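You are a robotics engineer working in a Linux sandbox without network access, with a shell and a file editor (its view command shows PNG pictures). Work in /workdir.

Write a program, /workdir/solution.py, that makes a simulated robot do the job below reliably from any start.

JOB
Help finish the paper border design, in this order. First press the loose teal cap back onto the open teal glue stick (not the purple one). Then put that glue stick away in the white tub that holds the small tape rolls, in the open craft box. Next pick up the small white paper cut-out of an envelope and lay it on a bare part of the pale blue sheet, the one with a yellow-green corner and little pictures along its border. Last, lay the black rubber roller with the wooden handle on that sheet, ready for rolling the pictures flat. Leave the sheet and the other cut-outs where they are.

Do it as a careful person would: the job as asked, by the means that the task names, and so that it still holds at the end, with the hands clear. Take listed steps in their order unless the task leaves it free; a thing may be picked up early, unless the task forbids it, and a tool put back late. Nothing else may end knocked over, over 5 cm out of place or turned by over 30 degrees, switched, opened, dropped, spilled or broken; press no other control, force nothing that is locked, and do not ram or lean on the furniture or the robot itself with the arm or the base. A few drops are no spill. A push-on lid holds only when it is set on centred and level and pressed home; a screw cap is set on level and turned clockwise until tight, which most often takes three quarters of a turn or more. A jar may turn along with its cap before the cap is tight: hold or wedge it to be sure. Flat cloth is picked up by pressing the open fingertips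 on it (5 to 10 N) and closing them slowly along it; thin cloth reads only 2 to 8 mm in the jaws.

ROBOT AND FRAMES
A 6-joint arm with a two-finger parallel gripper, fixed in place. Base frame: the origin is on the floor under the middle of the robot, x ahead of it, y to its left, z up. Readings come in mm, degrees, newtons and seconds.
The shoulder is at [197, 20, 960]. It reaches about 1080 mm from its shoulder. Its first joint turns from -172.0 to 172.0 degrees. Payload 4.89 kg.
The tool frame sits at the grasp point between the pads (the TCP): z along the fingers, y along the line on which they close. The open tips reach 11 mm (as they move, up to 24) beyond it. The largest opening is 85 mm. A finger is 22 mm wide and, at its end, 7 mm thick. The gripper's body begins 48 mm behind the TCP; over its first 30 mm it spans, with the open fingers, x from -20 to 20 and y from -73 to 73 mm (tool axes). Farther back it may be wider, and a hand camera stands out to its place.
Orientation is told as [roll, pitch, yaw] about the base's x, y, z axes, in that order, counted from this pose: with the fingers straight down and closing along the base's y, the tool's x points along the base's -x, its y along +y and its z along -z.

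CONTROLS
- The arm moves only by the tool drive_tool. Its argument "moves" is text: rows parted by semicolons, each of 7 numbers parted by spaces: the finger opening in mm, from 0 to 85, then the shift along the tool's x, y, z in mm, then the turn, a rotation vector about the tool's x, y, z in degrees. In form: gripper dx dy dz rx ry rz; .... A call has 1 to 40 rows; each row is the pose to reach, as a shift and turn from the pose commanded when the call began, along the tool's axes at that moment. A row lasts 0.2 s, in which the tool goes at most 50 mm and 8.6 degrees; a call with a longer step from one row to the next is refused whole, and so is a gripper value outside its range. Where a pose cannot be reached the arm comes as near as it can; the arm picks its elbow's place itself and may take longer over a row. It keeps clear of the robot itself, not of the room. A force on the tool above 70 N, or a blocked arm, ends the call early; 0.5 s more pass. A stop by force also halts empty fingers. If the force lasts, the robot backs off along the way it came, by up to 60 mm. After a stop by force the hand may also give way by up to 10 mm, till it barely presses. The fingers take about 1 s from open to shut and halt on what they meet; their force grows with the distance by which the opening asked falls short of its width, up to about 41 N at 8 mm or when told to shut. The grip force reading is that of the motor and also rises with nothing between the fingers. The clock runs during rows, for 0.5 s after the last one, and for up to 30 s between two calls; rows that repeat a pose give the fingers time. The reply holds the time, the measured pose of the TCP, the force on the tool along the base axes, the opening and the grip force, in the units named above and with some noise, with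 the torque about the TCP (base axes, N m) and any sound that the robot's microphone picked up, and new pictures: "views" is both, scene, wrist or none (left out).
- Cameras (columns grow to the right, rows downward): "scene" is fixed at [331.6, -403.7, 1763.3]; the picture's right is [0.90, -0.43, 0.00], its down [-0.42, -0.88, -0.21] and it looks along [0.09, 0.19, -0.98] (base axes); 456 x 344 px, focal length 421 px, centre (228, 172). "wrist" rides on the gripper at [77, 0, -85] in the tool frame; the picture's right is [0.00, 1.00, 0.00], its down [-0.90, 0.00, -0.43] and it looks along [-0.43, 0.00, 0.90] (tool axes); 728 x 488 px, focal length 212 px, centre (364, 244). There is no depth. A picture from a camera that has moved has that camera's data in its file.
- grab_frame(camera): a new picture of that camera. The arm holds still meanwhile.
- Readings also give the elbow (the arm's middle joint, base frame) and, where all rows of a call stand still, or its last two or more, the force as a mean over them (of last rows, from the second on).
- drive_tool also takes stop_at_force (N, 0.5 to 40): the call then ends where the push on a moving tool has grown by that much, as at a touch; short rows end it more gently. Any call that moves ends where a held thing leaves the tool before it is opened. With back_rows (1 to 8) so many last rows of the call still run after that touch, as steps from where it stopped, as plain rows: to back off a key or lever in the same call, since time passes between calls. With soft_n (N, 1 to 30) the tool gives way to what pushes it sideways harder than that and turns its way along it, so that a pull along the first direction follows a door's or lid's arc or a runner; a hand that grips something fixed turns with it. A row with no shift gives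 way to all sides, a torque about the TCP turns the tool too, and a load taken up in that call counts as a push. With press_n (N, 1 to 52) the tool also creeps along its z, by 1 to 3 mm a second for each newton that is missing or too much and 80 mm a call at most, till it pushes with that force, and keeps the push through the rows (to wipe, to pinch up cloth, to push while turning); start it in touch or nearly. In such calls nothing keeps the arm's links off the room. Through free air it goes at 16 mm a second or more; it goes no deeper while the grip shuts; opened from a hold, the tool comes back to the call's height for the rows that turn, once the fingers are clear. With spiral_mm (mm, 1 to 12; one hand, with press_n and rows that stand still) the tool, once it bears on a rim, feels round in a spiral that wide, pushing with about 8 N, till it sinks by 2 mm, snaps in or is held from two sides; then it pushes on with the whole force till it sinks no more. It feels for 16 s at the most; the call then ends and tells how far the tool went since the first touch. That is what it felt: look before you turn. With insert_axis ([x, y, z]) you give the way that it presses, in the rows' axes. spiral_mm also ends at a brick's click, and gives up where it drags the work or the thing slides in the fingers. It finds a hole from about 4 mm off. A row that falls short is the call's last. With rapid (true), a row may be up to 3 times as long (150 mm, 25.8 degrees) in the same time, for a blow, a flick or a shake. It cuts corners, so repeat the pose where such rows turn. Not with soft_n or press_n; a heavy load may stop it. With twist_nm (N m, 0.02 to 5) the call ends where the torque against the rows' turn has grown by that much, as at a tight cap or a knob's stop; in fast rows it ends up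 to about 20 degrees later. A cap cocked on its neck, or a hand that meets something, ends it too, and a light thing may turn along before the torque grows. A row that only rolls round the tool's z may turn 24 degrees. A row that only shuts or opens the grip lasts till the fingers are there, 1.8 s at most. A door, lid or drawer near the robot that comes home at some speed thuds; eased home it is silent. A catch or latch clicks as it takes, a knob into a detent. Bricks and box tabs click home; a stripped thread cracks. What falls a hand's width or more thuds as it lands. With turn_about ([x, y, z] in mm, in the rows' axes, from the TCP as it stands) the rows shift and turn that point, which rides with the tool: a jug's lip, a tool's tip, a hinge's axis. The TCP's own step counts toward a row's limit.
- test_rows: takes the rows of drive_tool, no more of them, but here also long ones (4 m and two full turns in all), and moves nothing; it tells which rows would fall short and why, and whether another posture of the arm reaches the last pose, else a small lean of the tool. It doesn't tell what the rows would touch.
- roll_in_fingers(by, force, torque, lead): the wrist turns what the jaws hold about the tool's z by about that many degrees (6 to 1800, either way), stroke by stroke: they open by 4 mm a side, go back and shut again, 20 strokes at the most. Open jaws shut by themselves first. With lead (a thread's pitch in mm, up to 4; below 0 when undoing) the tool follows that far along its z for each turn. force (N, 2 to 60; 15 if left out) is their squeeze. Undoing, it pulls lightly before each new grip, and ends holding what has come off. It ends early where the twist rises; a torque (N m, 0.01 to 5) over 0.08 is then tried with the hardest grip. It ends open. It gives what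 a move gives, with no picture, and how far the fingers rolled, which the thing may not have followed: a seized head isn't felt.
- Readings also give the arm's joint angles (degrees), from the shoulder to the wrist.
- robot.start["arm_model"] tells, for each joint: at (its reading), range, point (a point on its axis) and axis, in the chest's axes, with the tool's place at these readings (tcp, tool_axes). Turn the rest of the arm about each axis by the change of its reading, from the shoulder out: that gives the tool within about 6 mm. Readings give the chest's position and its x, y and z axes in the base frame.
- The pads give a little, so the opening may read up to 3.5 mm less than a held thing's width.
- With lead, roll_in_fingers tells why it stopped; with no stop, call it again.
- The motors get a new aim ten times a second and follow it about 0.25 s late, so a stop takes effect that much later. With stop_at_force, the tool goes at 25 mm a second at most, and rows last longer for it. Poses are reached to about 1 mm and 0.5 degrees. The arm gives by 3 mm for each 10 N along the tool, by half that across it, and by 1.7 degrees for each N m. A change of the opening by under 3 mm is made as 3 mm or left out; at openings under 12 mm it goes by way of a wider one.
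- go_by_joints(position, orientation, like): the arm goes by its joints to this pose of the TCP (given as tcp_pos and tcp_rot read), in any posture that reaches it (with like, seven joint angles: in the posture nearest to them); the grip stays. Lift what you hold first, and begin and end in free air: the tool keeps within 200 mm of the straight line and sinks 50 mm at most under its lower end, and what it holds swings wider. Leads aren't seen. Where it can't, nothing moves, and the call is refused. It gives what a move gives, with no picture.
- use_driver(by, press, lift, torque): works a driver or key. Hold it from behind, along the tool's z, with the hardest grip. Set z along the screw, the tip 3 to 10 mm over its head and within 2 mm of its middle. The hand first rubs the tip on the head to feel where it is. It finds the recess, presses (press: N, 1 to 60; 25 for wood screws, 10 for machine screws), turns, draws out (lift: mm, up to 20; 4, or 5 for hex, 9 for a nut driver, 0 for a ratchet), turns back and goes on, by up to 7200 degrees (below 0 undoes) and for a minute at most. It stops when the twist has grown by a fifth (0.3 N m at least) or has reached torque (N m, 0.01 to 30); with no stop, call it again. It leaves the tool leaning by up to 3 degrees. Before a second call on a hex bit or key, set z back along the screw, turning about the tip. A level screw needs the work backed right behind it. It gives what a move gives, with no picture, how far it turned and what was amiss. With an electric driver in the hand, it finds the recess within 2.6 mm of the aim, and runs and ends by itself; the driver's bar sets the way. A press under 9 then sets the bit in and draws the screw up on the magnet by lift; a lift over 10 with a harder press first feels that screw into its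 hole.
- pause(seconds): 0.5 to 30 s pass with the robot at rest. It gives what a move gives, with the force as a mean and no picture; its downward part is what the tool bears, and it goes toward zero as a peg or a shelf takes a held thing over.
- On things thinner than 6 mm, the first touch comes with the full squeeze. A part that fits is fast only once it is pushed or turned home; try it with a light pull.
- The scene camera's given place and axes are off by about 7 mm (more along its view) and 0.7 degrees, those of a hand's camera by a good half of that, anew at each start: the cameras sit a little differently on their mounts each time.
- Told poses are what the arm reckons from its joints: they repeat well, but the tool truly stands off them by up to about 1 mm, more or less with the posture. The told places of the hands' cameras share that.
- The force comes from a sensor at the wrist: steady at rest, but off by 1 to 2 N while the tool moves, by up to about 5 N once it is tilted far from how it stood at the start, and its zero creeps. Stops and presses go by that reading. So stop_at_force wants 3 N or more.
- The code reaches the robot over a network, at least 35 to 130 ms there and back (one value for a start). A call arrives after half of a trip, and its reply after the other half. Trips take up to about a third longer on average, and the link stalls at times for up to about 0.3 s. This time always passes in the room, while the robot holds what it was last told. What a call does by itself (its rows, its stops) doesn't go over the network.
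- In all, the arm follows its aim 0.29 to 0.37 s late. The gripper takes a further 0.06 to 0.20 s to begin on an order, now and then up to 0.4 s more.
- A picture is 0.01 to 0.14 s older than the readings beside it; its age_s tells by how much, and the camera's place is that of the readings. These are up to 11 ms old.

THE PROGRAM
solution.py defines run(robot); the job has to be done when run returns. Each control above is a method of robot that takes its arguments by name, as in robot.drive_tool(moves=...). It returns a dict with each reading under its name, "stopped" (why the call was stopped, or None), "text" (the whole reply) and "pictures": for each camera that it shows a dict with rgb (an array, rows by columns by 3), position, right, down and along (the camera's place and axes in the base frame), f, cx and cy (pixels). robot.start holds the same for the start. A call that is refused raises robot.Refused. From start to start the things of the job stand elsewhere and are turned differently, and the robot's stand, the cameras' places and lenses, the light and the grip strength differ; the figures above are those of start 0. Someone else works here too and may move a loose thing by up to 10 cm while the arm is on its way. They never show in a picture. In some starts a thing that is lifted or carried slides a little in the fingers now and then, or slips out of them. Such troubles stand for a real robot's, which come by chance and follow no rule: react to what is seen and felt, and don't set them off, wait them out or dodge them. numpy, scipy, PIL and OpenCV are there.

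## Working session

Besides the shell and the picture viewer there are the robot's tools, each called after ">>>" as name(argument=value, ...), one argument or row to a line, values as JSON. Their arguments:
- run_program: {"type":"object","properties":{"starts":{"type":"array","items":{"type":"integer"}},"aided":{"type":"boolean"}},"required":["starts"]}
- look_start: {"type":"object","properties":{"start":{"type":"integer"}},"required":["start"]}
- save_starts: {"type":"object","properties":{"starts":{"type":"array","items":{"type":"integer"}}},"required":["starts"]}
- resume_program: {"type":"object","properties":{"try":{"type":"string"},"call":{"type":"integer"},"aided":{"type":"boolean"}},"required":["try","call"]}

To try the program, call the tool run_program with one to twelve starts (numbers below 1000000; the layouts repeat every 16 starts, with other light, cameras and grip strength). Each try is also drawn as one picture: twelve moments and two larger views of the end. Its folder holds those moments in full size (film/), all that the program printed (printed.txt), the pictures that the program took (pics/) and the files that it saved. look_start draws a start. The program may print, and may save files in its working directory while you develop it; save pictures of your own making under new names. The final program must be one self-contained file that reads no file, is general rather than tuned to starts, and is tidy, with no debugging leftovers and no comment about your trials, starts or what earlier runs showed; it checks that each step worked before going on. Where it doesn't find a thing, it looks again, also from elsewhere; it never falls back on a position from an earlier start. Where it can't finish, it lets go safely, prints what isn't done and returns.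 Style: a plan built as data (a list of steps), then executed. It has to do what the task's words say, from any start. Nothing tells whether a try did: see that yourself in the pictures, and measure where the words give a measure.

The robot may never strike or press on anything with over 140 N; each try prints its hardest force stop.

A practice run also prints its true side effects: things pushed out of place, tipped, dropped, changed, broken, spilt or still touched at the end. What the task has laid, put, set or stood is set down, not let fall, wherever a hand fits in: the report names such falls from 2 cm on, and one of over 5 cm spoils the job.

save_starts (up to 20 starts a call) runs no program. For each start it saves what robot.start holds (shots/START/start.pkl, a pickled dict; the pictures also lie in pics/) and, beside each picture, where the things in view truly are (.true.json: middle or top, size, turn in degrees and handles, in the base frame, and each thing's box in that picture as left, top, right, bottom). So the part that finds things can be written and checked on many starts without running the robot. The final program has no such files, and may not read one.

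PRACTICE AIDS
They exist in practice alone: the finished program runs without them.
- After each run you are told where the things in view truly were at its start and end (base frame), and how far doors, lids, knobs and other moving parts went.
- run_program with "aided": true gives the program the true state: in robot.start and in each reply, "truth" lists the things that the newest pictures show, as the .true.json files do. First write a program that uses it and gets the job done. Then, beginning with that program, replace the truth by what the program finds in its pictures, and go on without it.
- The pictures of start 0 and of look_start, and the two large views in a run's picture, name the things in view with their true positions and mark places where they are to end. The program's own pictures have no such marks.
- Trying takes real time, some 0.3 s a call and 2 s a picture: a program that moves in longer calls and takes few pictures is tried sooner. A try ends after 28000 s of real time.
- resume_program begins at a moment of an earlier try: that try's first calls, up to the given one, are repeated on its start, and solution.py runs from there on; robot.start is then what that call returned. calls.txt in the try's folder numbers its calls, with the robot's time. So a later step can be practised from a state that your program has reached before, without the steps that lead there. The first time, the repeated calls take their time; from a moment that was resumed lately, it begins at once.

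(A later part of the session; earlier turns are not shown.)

```bash
cd /workdir && cat src/b_see.py
```

```text
DEBUG=False
# ---------------------------------------------------------------- fitting shapes to pictures

def outline(view, body, count=72):
    """Evenly spaced pixels on the outline of a convex body, and the outward normals there."""
    pixels = view.project(body)
    corners = pixels[cv2.convexHull(pixels.astype(np.float32), returnPoints=False)[:, 0]]
    sides = np.roll(corners, -1, 0) - corners
    lengths = np.linalg.norm(sides, axis=1) + 1e-9
    ends = np.cumsum(lengths)
    along = (np.arange(count) + 0.5) / count * ends[-1]
    side = np.searchsorted(ends, along)
    directions = sides[side] / lengths[side, None]
    return corners[side] + directions * (along - ends[side] + lengths[side])[:, None], directions[:, ::-1] * [1, -1]


def steps_across(views, layer, body, reach, ends_only=False):
    """By how much a layer is higher just inside a body's outline than just outside it, point by point."""
    steps = [np.zeros(0 if views else 1)]
    for view in views:
        pixels, normals = outline(view, body)
        if ends_only:
            pixels, normals = (part[np.abs(normals[:, 1]) > 0.7] for part in (pixels, normals))
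        inside, outside = pick(getattr(view, layer), [pixels - reach * normals, pixels + reach * normals])
        steps.append(inside - outside)
    return np.concatenate(steps)


def contrast(views, layer, body, reach, ends_only=False):
    return float(steps_across(views, layer, body, reach, ends_only).mean())


def climb(score, start, steps, reaches=(3.0, 1.2)):
    """The parameters near `start` with the highest score(parameters, reach), from coarse to fine."""
    best, steps = np.array(start, float), np.array(steps, float)
    for reach in reaches:
        simplex = np.vstack([best, best + np.diag(steps * reach / reaches[0])])
        best = minimize(lambda values: -score(values, reach), best, method='Nelder-Mead',
                        options={'initial_simplex': simplex, 'xatol': 0.03, 'fatol': 1e-4, 'maxfev': 300}).x
    return best


def showing(views, points, most=4):
    """The nearest of the views that show all those points."""
    middle = np.mean(np.atleast_2d(points), 0)
    views = [view for view in views if view.shows(points).all()]
    return sorted(views, key=lambda view: np.linalg.norm(view.position - middle))[:most]


def share_within(view, layer, body):
    """The mean of a layer over a body's silhouette."""
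    pixels = outline(view, body)[0]
    middle = pixels.mean(0)
    return float(pick(getattr(view, layer), middle + np.multiply.outer([0.3, 0.6, 0.8], pixels - middle)).mean())


def rectangle(centre, angle, length, width, count=1):
    """Points along the border of a horizontal rectangle, `count` to a side."""
    corners = np.array([[1, 1], [-1, 1], [-1, -1], [1, -1], [1, 1]]) * [length / 2, width / 2]
    border = np.vstack([np.linspace(a, b, count, endpoint=False) for a, b in zip(corners, corners[1:])])
    return centre + border @ [heading(angle), heading(angle + 90)]


def mean_layer(views, layer, points):
    stack = overlay(views, layer, points)
    return np.nansum(stack, 0) / np.maximum(np.isfinite(stack).sum(0), 1)


# ---------------------------------------------------------------- the things

class Rod(namedtuple('Rod', 'centre axis length')):
    """The cap or the glue stick."""

    @property
    def standing(self):
        return abs(self.axis[2]) > 0.7

    def body(self):
        return cylinder(self.centre - self.axis * self.length / 2, self.axis, self.length, ROD_RADIUS)


Flat = namedtuple('Flat', 'centre angle')


class Tub(namedtuple('Tub', 'centre angle rolls')):
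    """`centre` is the middle of its floor; `rolls` are the middles of the tape rolls."""

    def holds(self, point):
        along, across = np.abs(np.array([heading(self.angle), heading(self.angle + 90)]) @ (point - self.centre))
        return along < TUB_LENGTH / 2 - 8.0 and across < TUB_WIDTH / 2 - 8.0


class Roller(namedtuple('Roller', 'drum angle')):
    """`drum` is the middle of the drum; `angle` is the heading from there to the handle."""

    def spine(self, distance):
        sag = (DRUM_RADIUS - HANDLE_RADIUS) / HANDLE_END
        return self.drum + np.multiply.outer(distance, heading(self.angle) - sag * UP)

    def drum_body(self):
        axle = heading(self.angle + 90)
        return cylinder(self.drum - axle * DRUM_LENGTH / 2, axle, DRUM_LENGTH, DRUM_RADIUS)

    def handle_body(self):
        start, end = self.spine(HANDLE_START), self.spine(HANDLE_END)
        return cylinder(start, (end - start) / np.linalg.norm(end - start), HANDLE_END - HANDLE_START, HANDLE_RADIUS)

    def footprint(self):
        """Points round the frame and the handle, on the surface that the roller lies on."""
        def part(start, end, width, count):
            middle = at_height(self.spine((start + end) / 2), self.drum[2] - DRUM_RADIUS)
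            return rectangle(middle, self.angle, end - start, width, count)

        return np.vstack([part(-DRUM_RADIUS, CROSSBAR, FRAME_WIDTH, 3), part(CROSSBAR, HANDLE_END, 2 * HANDLE_RADIUS, 4)])


def find_rods(views, grid, z, length, least, rises=(0.0,)):
    """Caps, open sticks or capped sticks, by their length; the best fit first.

    They are sought on the plane at z and, free to lean, at about each of the other `rises` above it.
    """
    found = []
    for rise, standing in itertools.product(rises, (True, False)):
        level = z + rise + (length / 2 if standing else ROD_RADIUS)

        def rod(values):
            x, y, angle, up, slope = np.append(values, np.zeros(5 - len(values)))
            axis = UP if standing else np.cos(np.radians(slope)) * heading(angle) + np.sin(np.radians(slope)) * UP
            return Rod(np.array([x, y, level + up]), axis, length)

        likely = blur(mean_layer(views, 'teal', grid.points(level)), 7.0 / grid.step)
        for cell in peaks(likely, 30.0 / grid.step, 0.06, 3 if rise else 6):
            place = grid.place(cell)
            near = showing(views, at_height(place, level))

            def score(values, reach):
                return np.tanh(steps_across(near, 'tint', rod(values).body(), reach) / 0.15).mean()

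            if standing:
                starts = Grid.around(place, 12.0, 6.0).points(0.0).reshape(-1, 3)[:, :2]
            else:
                starts = [[*(place + shift * length * heading(angle)[:2]), angle]
                          for angle in range(0, 180, 15) for shift in (-0.3, -0.15, 0.0, 0.15, 0.3)]
            start = max(starts, key=lambda values: score(values, 4.0))
            if rise:
                start = np.append(start, np.zeros((4 if standing else 5) - len(start)))
            best = rod(climb(score, start, [4.0, 4.0, 8.0, 6.0, 8.0][:len(start)], (4.0, 1.5)))
            if near and (not rise or best.body()[:, 2].min() > z + 2.0 or best.axis[2] % 1.0 > 0.1):
                found.append((likeness(near, best) * (1.0 if standing else 0.9) * (0.9 if rise else 1.0), best))
    if DEBUG: print([(round(float(f),2),r.centre.round().tolist(),r.axis.round(2).tolist()) for f,r in sorted(found,key=lambda e:-e[0])[:4]])
    return [rod for fit, rod in sorted(found, key=lambda entry: -entry[0]) if fit > least]


def turned_right_way(views, rod):
    """The rod with its axis pointing to the end that belongs on top."""
    return rod


def likeness(views, rod):
    """From 0 to 1: the rod's outline is there, it is teal, and its top is white only if it is the open stick."""
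    body = rod.body()
    teal = [share_within(view, 'teal', body) for view in views]
    fit = ramp(steps_across(views, 'tint', body, 1.5), 0.02, 0.07).mean()
    fit *= ramp(max(teal), *((0.3, 0.7) if rod.length == CAP_HEIGHT else (0.03, 0.15)))
    if rod.standing:
        top = circle(rod.centre + rod.length / 2 * UP, 5.0)
        if rod.length == STICK_HEIGHT:
            fit *= np.median([view.sample(view.white, top[None]).mean() for view in views]) ** 2
        else:
            fit *= max(view.sample(view.teal, top[None]).mean() for view in views)
    return float(fit)


def centre_of_neck(view, guess):
    """The middle of the rings that the open stick's top shows from above; None if there are none."""
    turn = np.radians(np.arange(0, 360, 6))
    spokes = np.stack([np.cos(turn), np.sin(turn), 0 * turn], -1) * np.arange(6.0, 14.5, 0.5)[:, None, None]

    def profile(place):
        return view.sample(view.blue, at_height(place, guess[2]) + spokes)

    def symmetry(place, _reach=None):
        return float((np.diff(profile(place).mean(1)) ** 2).sum())

    start = max(Grid.around(guess, 8.0, 1.0).points(0.0).reshape(-1, 3)[:, :2], key=symmetry)
    place = climb(lambda values, reach: 100 * symmetry(values), start, [0.5, 0.5], (1.0,))
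    slopes = np.diff(profile(place), axis=0)
    round_enough = symmetry(place) > 0.55 * (slopes ** 2).mean(1).sum()
    white = np.median(view.sample(view.pallor, at_height(place, guess[2]) + 0.5 * spokes))
    return at_height(place, guess[2]) if round_enough and 0.75 < white < 1.15 else None


def find_rings(views, grid, z, layer, sign, least, count):
    """Middles of tape rolls: rings on which sign * layer is higher than inside and outside them."""
    plan = blur(sign * mean_layer(views, layer, grid.points(z + ROLL_TOP)), 1.0 / grid.step)
    spokes = []
    for angle in range(0, 360, 15):
        inner, ring, outer = (ndimage.shift(plan, -radius / grid.step * heading(angle)[:2], order=1, mode='nearest')
                              for radius in (ROLL_RADIUS - 12, ROLL_RADIUS - 3, ROLL_RADIUS + 4))
        spokes.append(ring - np.maximum(inner, outer))
    score = blur(np.sort(spokes, 0)[4:14].mean(0), 1.0 / grid.step)
    return [at_height(grid.place(cell), z + ROLL_TOP) for cell in peaks(score, 36.0 / grid.step, least, count)]


def find_tub(views, near, z):
    """The tub round the tape rolls that lie near that point, or None."""
    rings = find_rings(views, Grid.around(near, 100.0, 1.0), z, 'light', -1.0, 0.03, 5)
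    if not rings:
        return None
    grid = Grid.around(rings[0], 130.0, 1.0)
    plan = blur(mean_layer(views, 'light', grid.points(z + TUB_RIM)), 0.7)

    def rims(centres, angle):
        outer, rim, inner = (rectangle(np.zeros(3), angle, TUB_LENGTH - less, TUB_WIDTH - less, 14)
                             for less in (-4.0, 3.0, 10.0))
        outer, rim, inner = (grid.read(plan, centres[:, None] + border) for border in (outer, rim, inner))
        return (np.tanh((rim - inner) / 0.15) + np.tanh((rim - outer) / 0.15)).mean(1)

    play = np.array([TUB_LENGTH, TUB_WIDTH]) / 2 - ROLL_RADIUS + 1.0
    offsets = Grid(-play, play, 1.5).points(0.0).reshape(-1, 3)[:, :2]
    starts = []
    for angle in np.arange(0.0, 180.0, 2.0):
        centres = rings[0] + offsets @ [heading(angle), heading(angle + 90)]
        starts.append([*centres[rims(centres, angle).argmax(), :2], angle])

    def score(values, _reach=None):
        return rims(at_height(values, 0.0)[None], values[2])[0]

    values = climb(score, max(starts, key=score), [1.0, 1.0, 1.0], (1.0,))
    centre, angle = at_height(values, z + TUB_FLOOR), values[2]
    axes = np.array([heading(angle), heading(angle + 90)])
    rolls = [ring for ring in rings if (np.abs(axes @ (ring - centre)) < play + 3.0).all()]
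    if DEBUG: print('   rim',score(values))
    return Tub(centre, angle, rolls) if score(values) > 0.35 else None


def free_spot(tub):
    """The place on the tub's floor that is farthest from its walls and from the rolls."""
    axes = np.array([heading(tub.angle), heading(tub.angle + 90)])
    half = np.array([TUB_LENGTH, TUB_WIDTH]) / 2 - 3.0
    local = Grid(-half, half, 0.5).points(0.0).reshape(-1, 3)[:, :2]
    places = tub.centre + local @ axes
    room = (half - np.abs(local)).min(1)
    for roll in tub.rolls:
        room = np.minimum(room, np.linalg.norm((places - roll)[:, :2], axis=1) - ROLL_RADIUS)
    return places[room.argmax()]


def find_envelope(views, grid, z, on_table=True):
    """A white rectangle of the envelope's size with a red seal in its middle, or None."""
    points = grid.points(z + 0.5)
    redness = -ranked(overlay(views, 'coolness', points), 0.25, -1.0)
    band = disc(14.0 / grid.step)
    cv2.circle(band, (len(band) // 2,) * 2, int(round(7.0 / grid.step)), 0, -1)
    seal = blur(redness, 1.5 / grid.step) - cv2.dilate(blur(np.abs(redness), 1.5 / grid.step), band)
    best, best_fit = None, 0.0
    for cell in peaks(seal, 12.0 / grid.step, 0.02, 8):
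        dot = at_height(grid.place(cell), z + 0.5)
        near = showing(views, dot, 3)

        def border(values, less=0.0):
            return rectangle(at_height(values, dot[2]), values[2], ENVELOPE_LENGTH - less, ENVELOPE_WIDTH - less, 8)

        def score(values, reach):
            return contrast(near, 'blue', border(values), reach)

        values = max(([*dot[:2], angle] for angle in range(0, 180, 6)), key=lambda start: score(start, 2.0))
        if on_table:
            values = climb(score, values, [1.5, 1.5, 4.0], (2.0, 1.2))
        paper = np.abs(grid.read(redness, border(values, 10.0))).max() < 0.16
        inside, outside = (mean_layer(near or views, 'blue', border(values, less)[None]) for less in (7.0, -7.0))
        edge = np.percentile(inside - outside, 25) - 0.05 if on_table else 1.0
        if DEBUG and paper: print('    env',dot.round(),round(float(seal[cell]),2),round(float(edge),2),round(apart(values,dot),1))
        if near and paper and apart(values, dot) < 4.0 and seal[cell] * edge > best_fit:
            best, best_fit = Flat(at_height(values, z), values[2]), seal[cell] * edge
    return best


def find_roller(views, grid, z, allowed=True):
    """A black drum with a wire frame and a wooden handle on one side, or None."""
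    level = z + DRUM_RADIUS
    black = ranked(overlay(views, 'black', grid.points(level)), 0.3, 0.0)
    likely = blur(black, 10.0 / grid.step) - 0.8 * blur(black, 35.0 / grid.step)
    best, best_fit = None, 0.03
    for cell in peaks(likely * allowed, 35.0 / grid.step, 0.15, 8):
        place = at_height(grid.place(cell), level)
        near = showing(views, place, 3)

        def roller(values):
            return Roller(at_height(values, level), values[2])

        def frame(values):
            """How much the shiny crossbar stands out, lighter or darker than its surroundings."""
            across = np.outer(np.linspace(-30.0, 30.0, 15), heading(values[2] + 90))
            lines = roller(values).spine(CROSSBAR + np.array([-5.0, 0.0, 5.0]))[:, None] + across
            marks = []
            for view in near:
                before, wire, after = np.moveaxis([view.sample(layer, lines) for layer in (view.blue, view.unred)], 1, 0)
                marks.append(np.percentile(wire - np.maximum(before, after), 30, axis=1).max())
            return float(np.mean(marks))

        def drum(values, reach):
            return contrast(near, 'unred', roller(values).drum_body(), reach)

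        def whole(values, reach):
            handle = roller(values).handle_body()
            seen = showing(near, handle)
            on_table = 2 * contrast(seen, 'coolness', handle, reach) + 0.5 * contrast(seen, 'blue', handle, reach)
            return drum(values, reach) + max(frame(values) + on_table, -contrast(seen, 'pallor', handle, reach))

        if not near:
            continue
        start = max(([*place[:2], angle] for angle in range(0, 180, 10)), key=lambda values: drum(values, 4.0))
        start = climb(drum, start, [5.0, 5.0, 8.0], (5.0, 2.0))
        starts = [start + [*heading(start[2])[:2] * shift, turn] for turn in (0, 180) for shift in (-8, -4, 0, 4, 8)]
        values = climb(whole, max(starts, key=lambda values: whole(values, 2.5)), [2.0, 2.0, 4.0], (2.5, 1.5))
        core = rectangle(at_height(values, level), values[2], 12.0, 44.0, 5)
        handle = roller(values).handle_body()
        mark = max(frame(values), -contrast(showing(near, handle), 'pallor', handle, 2.5) - 0.1)
        fit = mark * max(drum(values, 2.5), 0.0) * mean_layer(near, 'dark', core[None]).mean() * 4
        if DEBUG: print('    rol',values.round(),round(frame(values),2),round(drum(values,2.5),2),round(float(fit),3))
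        if fit > best_fit:
            best, best_fit = roller(values), fit
    return best


def find_edge(view, point, normal):
    """A point and the outward heading of the table's edge near a guess of them; None if it is not seen."""
    along, across = np.arange(-70.0, 71.0, 4.0), np.arange(-16.0, 16.1, 0.5)
    points = point + along[:, None, None] * heading(normal + 90) + across[:, None] * heading(normal)
    red, _, blue = (view.sample(channel, points) for channel in view.channels)
    drop = -np.gradient(blur(red - blue, 1.0), axis=1)
    clean = view.shows(points).all(1) & (drop.max(1) > 0.5 * np.median(drop.max(1)))
    along, offset = along[clean], across[drop.argmax(1)][clean]
    if len(along) < 12:
        return None
    line = least_squares(lambda v: v[0] + v[1] * along - offset, [np.median(offset), 0.0], loss='cauchy', f_scale=0.7)
    if np.median(np.abs(line.fun)) > 1.0:
        return None
    return Flat(point + line.x[0] * heading(normal), normal - np.degrees(np.arctan(line.x[1])))


def settle_rod(views, rod, ends_only=False):
    """The standing rod near a guess whose outline fits the pictures best."""
    def moved(values):
        return rod._replace(centre=at_height(values, rod.centre[2]))

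    return moved(climb(lambda values, reach: contrast(views, 'unred', moved(values).body(), reach, ends_only),
                       rod.centre[:2], [2.0, 2.0], (3.0, 1.2)))


def end_offsets(view, body):
    """By how many pixels the two ends of a held thing lie lower in the picture than those of `body`."""
    pixels, normals = outline(view, body, 160)
    shifts = np.arange(-16.0, 16.1, 0.25)
    offsets = []
    for end in (normals[:, 1] < -0.75, normals[:, 1] > 0.75):
        places = pixels[end] + shifts[:, None, None] * [0.0, 1.0]
        inside, outside = (np.array([pick(channel, places + side * normals[end]) for channel in view.channels])
                           for side in (-1.2, 1.2))
        was_teal = (pick(view.coolness, places - 3.0 * normals[end]) > -0.02).mean(1)
        offsets.append(shifts[(np.linalg.norm(outside - inside, axis=0).mean(1) * was_teal).argmax()])
    return np.array(offsets)


# ---------------------------------------------------------------- the table

def largest_part(mask):
    labels, count = ndimage.label(mask)
    return labels == 1 + np.argmax(ndimage.sum_labels(mask, labels, np.arange(1, max(count, 1) + 1)))


class Table(namedtuple('Table', 'edge depth sides')):
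    """`edge` is a point of the edge that faces the robot, with its outward heading."""

    def beyond(self, points):
        """How far points lie outside that edge."""
        return (np.asarray(points) - self.edge.centre)[..., :2] @ heading(self.edge.angle)[:2]

    def inside(self, points):
        """How far points lie from the nearest of the table's edges."""
        across, beyond = (points - self.edge.centre) @ heading(self.edge.angle + 90), self.beyond(points)
        return np.minimum.reduce([-beyond, beyond + self.depth, across - self.sides[0], self.sides[1] - across])

    def holds(self, points, margin):
        return self.inside(points) > margin


def find_table(views, z):
    grid = Grid.under(views, 2.0)
    warm = ranked(overlay(views, 'warmth', grid.points(z)), 0.4, 0.0) > 0.62
    surface = largest_part(opened(warm, 7))
    places = grid.points(z)[surface & (cv2.erode(np.uint8(surface), disc(1), borderValue=0) == 0)]
    if len(places) < 200:
        raise Trouble('the table is not in view')

    def straight(angle):
        level = places @ heading(angle)
        faces_robot = FIRST_AXIS @ heading(angle)[:2] > level.max() + 100.0
        return faces_robot * np.exp((level - level.max()) / 5.0).sum()

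    angle = max(np.arange(0.0, 360.0, 0.25), key=straight)
    level, across = places @ heading(angle), places @ heading(angle + 90)
    return Table(Flat(at_height(level.max() * heading(angle), z), angle), np.ptp(level), (across.min(), across.max()))


class Chart:
    """What a set of views shows on the table: what lies on it and what stands tall on it."""

    def __init__(self, views, table, z):
        self.views, self.table, self.z, self.grid = views, table, z, Grid.under(views, 2.0)
        points = self.grid.points(z)
        self.top, inner = table.holds(points, -6.0), table.holds(points, 8.0)
        # Glare and overexposure only make wood paler, so the least pale view of a spot is the truest.
        self.pallor = ranked(overlay(views, 'pallor', points), 0.0, 2.0)
        unseen = self.pallor > 1.9
        wood = self.pallor < np.percentile(self.pallor[inner & ~unseen], 25) + 0.21
        wood &= ranked(overlay(views, 'black', points), 0.5, 1.0) < 0.5
        wood &= ranked(overlay(views, 'coolness', points), 0.0, 0.0) < -0.05
        scraps = cv2.morphologyEx(np.minimum(self.pallor, 1.0), cv2.MORPH_TOPHAT, disc(20)) > 0.1
        self.clutter = inner & (cv2.morphologyEx(np.uint8(scraps | ~wood), cv2.MORPH_OPEN, np.ones((2, 2))) > 0)

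    def column(self, layer, heights):
        """For each cell, the mean of a layer above it, by the views that see it against the table."""
        means = []
        for height in heights:
            points = self.grid.points(self.z + height)[::2, ::2]
            stack = overlay(self.views, layer, points, 70.0)
            stack[[~self.table.holds(view.locate(view.project(points), self.z), 0.0) for view in self.views]] = np.nan
            means.append(np.nansum(stack, 0) / np.maximum(np.isfinite(stack).sum(0), 1.5))
        return blur(cv2.resize(np.mean(means, 0), self.grid.shape[::-1]), 1.5) * self.top

    @cached_property
    def towers(self):
        """The cup of pens, and anything as large, dark and high."""
        return grown(opened(self.column('deep', (40.0, 65.0, 90.0)) > 0.55, 11), 6)

    @cached_property
    def tall(self):
        """The towers and the other glue stick."""
        return self.towers | grown(self.column('purple', (20.0, 40.0, 60.0, 80.0)) > 0.5, 3)

    def distance(self, mask):
        """Distance of each cell from a mask; negative inside it."""
        outside, inside = (cv2.distanceTransform(np.uint8(part), cv2.DIST_L2, 5) for part in (~mask, mask))
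        return np.clip((outside - inside) * self.grid.step, -500.0, 500.0)

    def covered(self, points, margin):
        """The cells within a margin of the convex hull of some points."""
        hull = cv2.convexHull(np.int32(np.round(self.grid.cell(points)[:, ::-1])))
        mask = cv2.fillConvexPoly(np.zeros(self.grid.shape, np.uint8), hull, 1)
        return grown(mask, margin / self.grid.step)

    def bare_sheet(self):
        """The cells of the bare part of the pale sheet that has a yellow-green corner, or None."""
        points = self.grid.points(self.z)
        detail = []
        for view in self.views:
            plan = view.sample(np.log(view.channels).transpose(1, 2, 0).copy(), points)
            edges = np.abs(blur(plan, 0.8) - blur(plan, 2.5)).max(-1)
            detail.append(np.where(view.shows(points), edges, np.nan))
        plain = ranked(np.array(detail), 0.5, 1.0) < 0.025
        pale = plain & (self.pallor > 0.82) & (self.pallor < 1.25) & self.top
        lime = ranked(overlay(self.views, 'lime', points), 0.5, 0.0) > 0.5
        labels, count = ndimage.label(opened(pale, 9))
        best, best_fit = None, 0.0
        for part in (labels == label for label in range(1, count + 1)):
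            distance = self.distance(part)
            corner = min((lime & (distance < 20.0)).sum(), 150)
            if distance.min() < -45.0 and corner > 30 and -distance.min() * corner > best_fit:
                best, best_fit = part, -distance.min() * corner
        return best
```

```bash
cd /workdir && cat src/a_base.py
```

```text
"""Cap the teal glue stick, put it in the tape tub, lay the envelope and the roller on the sheet.

Lengths are in mm and angles in degrees, in the robot's base frame.  All places come from the
wrist camera; the constants describe only the robot and the sizes of the things.
"""
import itertools
from collections import namedtuple
from functools import cached_property

import cv2
import numpy as np
from scipy import ndimage
from scipy.optimize import least_squares, minimize
from scipy.sparse import coo_matrix
from scipy.sparse.csgraph import dijkstra
from scipy.spatial.transform import Rotation

# The robot.
FIRST_AXIS = np.array([60.0, 0.0])
WRIST_OFFSET, WRIST_LINK, HAND_LENGTH = 133.3, 99.7, 242.0
STRETCH = 803.0           # longest usable distance from the shoulder to the first wrist joint
WRIST_RANGE = 165.0
CAMERA = np.array([77.0, 0.0, -85.0])
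CAMERA_AXES = Rotation.from_euler('zy', [90.0, -25.5], degrees=True).as_matrix()    # right, down, along
TIP = 24.0                # reach of the fingertips beyond the TCP with the jaws nearly shut
WIDE = 85.0
# Balls (x, y, z, radius) in the tool frame that cover the hand and its camera.
HAND = np.array([[0, 50, -60, 25], [0, -50, -60, 25], [0, 0, -100, 42], [*CAMERA, 36]], float)
UP = np.array([0.0, 0.0, 1.0])

# The things.
ROD_RADIUS = 12.7         # of the glue stick and of its cap
CAP_HEIGHT, STICK_HEIGHT, CAPPED_HEIGHT = 28.0, 80.0, 96.0
TUB_LENGTH, TUB_WIDTH, TUB_RIM, TUB_FLOOR = 123.0, 73.0, 50.0, 7.0
ROLL_RADIUS, ROLL_TOP = 21.0, 22.0
ENVELOPE_LENGTH, ENVELOPE_WIDTH = 52.0, 34.0
DRUM_RADIUS, DRUM_LENGTH, FRAME_WIDTH = 16.0, 65.0, 70.0
CROSSBAR, HANDLE_START, HANDLE_END = 29.0, 47.0, 143.0    # distances from the drum's axle
HANDLE_RADIUS = 10.5


class Trouble(Exception):
    """An action did not give the result that it should have."""


# ---------------------------------------------------------------- geometry

def heading(angle):
    """Horizontal unit vector at that angle from the x axis."""
    return np.array([np.cos(np.radians(angle)), np.sin(np.radians(angle)), 0.0])


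def angle_of(vector):
    return float(np.degrees(np.arctan2(vector[1], vector[0])))


def wrap(angle, period=360.0):
    return (angle + period / 2) % period - period / 2


def at_height(point, z):
    return np.array([point[0], point[1], z], float)


def apart(a, b):
    """Horizontal distance between two points."""
    return float(np.hypot(a[0] - b[0], a[1] - b[1]))


def tool_axes(angles):
    """The tool's axes, as columns, for [roll, pitch, yaw]."""
    return Rotation.from_euler('xyz', angles, degrees=True).as_matrix() * [-1.0, 1.0, -1.0]


def radius_of(points):
    """Horizontal distance from the arm's first axis."""
    return np.linalg.norm(np.asarray(points)[..., :2] - FIRST_AXIS, axis=-1)


def swing(points):
    """Angle of the first joint when the upright tool stands at a point."""
    x, y = np.moveaxis(np.asarray(points)[..., :2] - FIRST_AXIS, -1, 0)
    return np.degrees(np.arctan2(y, x) - np.arcsin(WRIST_OFFSET / np.maximum(radius_of(points), 200.0)))


def outward(point):
    """Heading from the robot to the point."""
    return angle_of(np.asarray(point[:2]) - FIRST_AXIS)


def circle(centre, radius, axis=UP, count=32):
    """Points of a circle about an axis."""
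    first = np.cross(axis, UP if abs(axis[2]) < 0.9 else [1.0, 0.0, 0.0])
    first /= np.linalg.norm(first)
    turn = np.linspace(0, 2 * np.pi, count, endpoint=False)[:, None]
    return centre + radius * (np.cos(turn) * first + np.sin(turn) * np.cross(axis, first))


def cylinder(start, axis, length, radius):
    """Points of both rims of a cylinder."""
    rim = circle(start, radius, axis)
    return np.vstack([rim, rim + length * axis])


def disc(radius):
    size = 2 * int(round(radius)) + 1
    return cv2.getStructuringElement(cv2.MORPH_ELLIPSE, (size, size))


def opened(mask, radius):
    """A mask without the parts into which a disc of that many cells does not fit."""
    return cv2.morphologyEx(np.uint8(mask), cv2.MORPH_OPEN, disc(radius)) > 0


def grown(mask, radius):
    return cv2.dilate(np.uint8(mask), disc(radius)) > 0


def blur(image, sigma):
    return cv2.GaussianBlur(image.astype(np.float32), (0, 0), sigma)


def ramp(value, low, high):
    return np.clip((value - low) / (high - low), 0.0, 1.0).astype(np.float32)


def peaks(score, spacing, least, count):
    """Cells of the highest local maxima, best first."""
    score = score.astype(np.float32)
    found = []
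    while len(found) < count and score.max() > least:
        row, col = np.unravel_index(score.argmax(), score.shape)
        found.append((row, col))
        cv2.circle(score, (int(col), int(row)), int(spacing), float(least), -1)
    return found


class Grid:
    """A horizontal raster; rows run along x and columns along y."""

    def __init__(self, low, high, step):
        self.low, self.step = np.array(low[:2], float), float(step)
        self.shape = tuple(np.ceil((np.array(high[:2]) - self.low) / step).astype(int) + 1)

    @classmethod
    def around(cls, point, half, step):
        return cls(np.array(point[:2]) - half, np.array(point[:2]) + half, step)

    @classmethod
    def under(cls, views, step):
        nadirs = np.array([view.position for view in views])
        return cls(nadirs.min(0) - 300, nadirs.max(0) + 300, step)

    def points(self, z):
        cells = np.moveaxis(np.indices(self.shape), 0, -1)
        return np.dstack([self.place(cells), np.full(self.shape, z)])

    def place(self, cell):
        return self.low + self.step * np.asarray(cell, float)

    def cell(self, point):
        return (np.asarray(point, float)[..., :2] - self.low) / self.step

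    def read(self, layer, points):
        """Values of a layer at points; outside the raster, those of its border."""
        cells = np.moveaxis(np.atleast_2d(self.cell(points)), -1, 0)
        return ndimage.map_coordinates(layer.astype(np.float32), cells, order=1, mode='nearest')


# ---------------------------------------------------------------- pictures

class View:
    """A wrist picture.  `mount` is the shared correction (shift, turn) of the camera's pose on the hand."""

    def __init__(self, reply, mount):
        picture = reply['pictures']['wrist']
        self.rgb = np.asarray(picture['rgb'], np.uint8)
        self.focal = float(picture['f'])
        self.centre = np.array([picture['cx'], picture['cy']], float) - 0.5
        self.tcp, self.tool = np.array(reply['tcp_pos'], float), tool_axes(reply['tcp_rot'])
        self.mount = mount

    @property
    def position(self):
        return self.tcp + self.tool @ (CAMERA + self.mount[:3])

    @property
    def axes(self):
        return self.tool @ CAMERA_AXES @ Rotation.from_rotvec(self.mount[3:], degrees=True).as_matrix()

    def project(self, points):
        local = (np.asarray(points, float) - self.position) @ self.axes
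        return self.centre + self.focal * local[..., :2] / np.maximum(local[..., 2:], 1e-3)

    def locate(self, pixels, z):
        """The points at height z that those pixels show."""
        flat = (np.asarray(pixels, float) - self.centre) / self.focal
        rays = np.concatenate([flat, np.ones(flat.shape[:-1] + (1,))], -1) @ self.axes.T
        return self.position + rays * (z - self.position[2]) / np.minimum(rays[..., 2:], -1e-3)

    @cached_property
    def finger_row(self):
        """The first row of the picture that the fingers can reach."""
        return self.project(self.tcp + self.tool @ [16.0, 0.0, TIP])[1]

    def shows(self, points, slant=60.0):
        """Whether points are in the picture, clear of the fingers and not seen too slantwise."""
        pixels, ray = self.project(points), np.asarray(points, float) - self.position
        steep = np.hypot(ray[..., 0], ray[..., 1]) < -ray[..., 2] * np.tan(np.radians(slant))
        return (steep & (pixels[..., 0] > 1) & (pixels[..., 0] < self.rgb.shape[1] - 2)
                & (pixels[..., 1] > 1) & (pixels[..., 1] < self.finger_row))

    def sample(self, layer, points):
        """Values of a layer of this picture at an array (rows, columns, 3) of points."""
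        return pick(layer, self.project(points))

    @cached_property
    def channels(self):
        return np.moveaxis(blur(self.rgb, 0.6) + 4.0, -1, 0).copy()

    @cached_property
    def unred(self):
        """High on black and teal, low on wood and white."""
        return 1.0 - self.channels[0] / 255.0

    @cached_property
    def blue(self):
        """High on white, low on wood and on the floor."""
        return self.channels[2] / 255.0

    @cached_property
    def light(self):
        return np.log(self.channels[1])

    @cached_property
    def warmth(self):
        """Red minus blue: near 1 for the table top, much less for the floor."""
        excess = self.channels[0] - self.channels[2]
        return excess / max(float(np.percentile(excess[:int(self.finger_row)], 92)), 100.0)

    @cached_property
    def pallor(self):
        """Blue over green: about 0.5 for wood, about 1 for white and grey, more for blue and purple."""
        _, green, blue = self.channels
        return blue / green

    @cached_property
    def coolness(self):
        """Green against red: negative for wood, zero for white and black, positive for teal."""
        red, green, _ = self.channels
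        return (green - red) / (green + red)

    @cached_property
    def tint(self):
        """Sets the whole glue stick, white neck included, off against wood and against purple."""
        return np.minimum(self.coolness, 0.08)

    @cached_property
    def teal(self):
        vivid = np.maximum(ramp(self.coolness, 0.1, 0.2), ramp(self.coolness, 0.0, 0.12) * ramp(self.unred, 0.45, 0.6))
        return vivid * ramp(self.pallor, 0.5, 0.65) * ramp(self.pallor, 1.12, 1.04)

    @cached_property
    def white(self):
        return ramp(self.pallor, 0.65, 0.8) * ramp(self.coolness, 0.1, 0.05) * (1.0 - self.dark)

    @cached_property
    def navy(self):
        return ramp(self.pallor, 1.1, 1.3) * ramp(self.coolness, -0.03, 0.05)

    @cached_property
    def purple(self):
        return ramp(self.pallor, 1.1, 1.3) * ramp(self.coolness, 0.03, -0.03)

    @cached_property
    def lime(self):
        return ramp(self.pallor, 0.8, 0.7) * ramp(self.coolness, -0.07, -0.03) * ramp(self.unred, 0.6, 0.45)

    @cached_property
    def dark(self):
        red = self.channels[0]
        return ramp(red / np.percentile(red[:int(self.finger_row)], 75), 0.7, 0.5)

    @cached_property
    def black(self):
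        return self.dark * ramp(np.abs(self.coolness + 0.06), 0.26, 0.18) * ramp(self.pallor, 1.35, 1.2)

    @cached_property
    def deep(self):
        """Dark or strongly coloured: neither wood nor paper."""
        return np.maximum.reduce([self.dark, self.teal, ramp(self.pallor, 1.1, 1.25)])


def pick(layer, pixels):
    pixels = np.asarray(pixels, np.float32)
    return cv2.remap(layer, pixels[..., 0], pixels[..., 1], cv2.INTER_LINEAR, borderMode=cv2.BORDER_REPLICATE)


def overlay(views, layer, points, slant=60.0):
    """One layer of each view at those points, stacked; NaN where a view does not show them."""
    return np.array([np.where(view.shows(points, slant), view.sample(getattr(view, layer), points), np.nan)
                     for view in views], np.float32)


def ranked(stack, share, missing):
    """For each cell, the value at that share (0 lowest, 1 highest) among the views that show it."""
    count = np.isfinite(stack).sum(0)
    index = np.round(share * np.maximum(count - 1, 0)).astype(int)
    value = np.take_along_axis(np.sort(stack, 0), index[None], 0)[0]
    return np.where(count > 0, value, missing).astype(np.float32)


# ---------------------------------------------------------------- camera calibration

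def texture(view, points, sigma):
    """Contrast-normalised detail of a view on a plane, and where it is valid."""
    plan = view.sample(view.blue, points)
    detail = blur(plan, sigma / 5) - blur(plan, sigma)
    return detail / (np.sqrt(blur(detail ** 2, 2 * sigma)) + 0.024), view.shows(points, 55.0)


def find_table_height(views):
    """The height of the plane on which the pictures agree best."""
    nadirs = np.array([view.position for view in views])
    grid = Grid(nadirs.min(0) - 150, nadirs.max(0) + 250, 5.0)

    def agreement(z):
        plans = [texture(view, grid.points(z), 4.0) for view in views]
        pairs = [(a[seen_a & seen_b], b[seen_a & seen_b])
                 for (a, seen_a), (b, seen_b) in itertools.combinations(plans, 2)]
        a, b = (np.concatenate(side) for side in zip(*pairs))
        return a @ b / np.sqrt((a @ a) * (b @ b) + 1e3)

    lowest = min(view.tcp[2] for view in views)
    rough = max(np.arange(lowest - 480, lowest - 150, 8.0), key=agreement)
    return max(rough + np.arange(-6.0, 7.0, 2.0), key=agreement)


def match_patches(views, z, step=1.25, half=18, search=8):
    """Pixels (i, j, in view i, in view j) that show the same marks on the plane at height z."""
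    nadirs = np.array([view.position for view in views])
    grid = Grid(nadirs.min(0) - 200, nadirs.max(0) + 250, step)
    points, plans = grid.points(z), []
    for view in views:
        detail, seen = texture(view, points, 6.0)
        room = cv2.erode(seen.astype(np.uint8), np.ones((2 * (half + search) + 1,) * 2), borderValue=0)
        plans.append((detail, room, cv2.cornerMinEigenVal(detail, 11)))
    matches = []
    for i, j in itertools.combinations(range(len(views)), 2):
        (first, room_i, corners_i), (second, room_j, corners_j) = plans[i], plans[j]
        pairs = []
        for row, col in peaks(np.minimum(corners_i, corners_j) * (room_i & room_j), half, 0.002, 25):
            patch, area = (image[row - r:row + r + 1, col - r:col + r + 1]
                           for image, r in ((first, half), (second, half + search)))
            score = cv2.matchTemplate(area, patch, cv2.TM_CCOEFF_NORMED)
            r, c = np.unravel_index(score.argmax(), score.shape)
            if score[r, c] > 0.8 and 0 < min(r, c) and max(r, c) < 2 * search:
                shift = [r + vertex(*score[r - 1:r + 2, c]) - search, c + vertex(*score[r, c - 1:c + 2]) - search]
                pairs.append([at_height(grid.place(np.add((row, col), d)), z) for d in (0.0, shift)])
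        if pairs:
            pairs = np.array(pairs)
            matches.append((i, j, views[i].project(pairs[:, 0]), views[j].project(pairs[:, 1])))
    return matches


def vertex(before, middle, after):
    """Offset of the top of the parabola through three values."""
    return 0.5 * (before - after) / np.minimum(before - 2 * middle + after, -1e-9)


def calibrate(views, mount, z, z_known):
    """Fit the mount, in place, so that marks on the table coincide in all views; give the table's height."""
    spread = np.array([4.0, 4.0, 4.0, 0.6, 0.6, 0.6, 0.02 if z_known else 50.0])
    prior = np.append(np.zeros(6), z)
    for scale in (1.5, 0.4):
        matches = match_patches(views, z)

        def errors(values):
            mount[:] = values[:6]
            gaps = [(views[i].locate(a, values[6]) - views[j].locate(b, values[6]))[:, :2].ravel()
                    for i, j, a, b in matches]
            gaps = np.concatenate(gaps + [np.zeros(1)]) / scale
            return np.concatenate([np.sign(gaps) * np.sqrt(np.log1p(gaps ** 2)), (values - prior) / spread])

        best = least_squares(errors, np.append(mount, z), x_scale=[1, 1, 1, 0.2, 0.2, 0.2, 1]).x
        mount[:], z = best[:6], best[6]
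    return z
```

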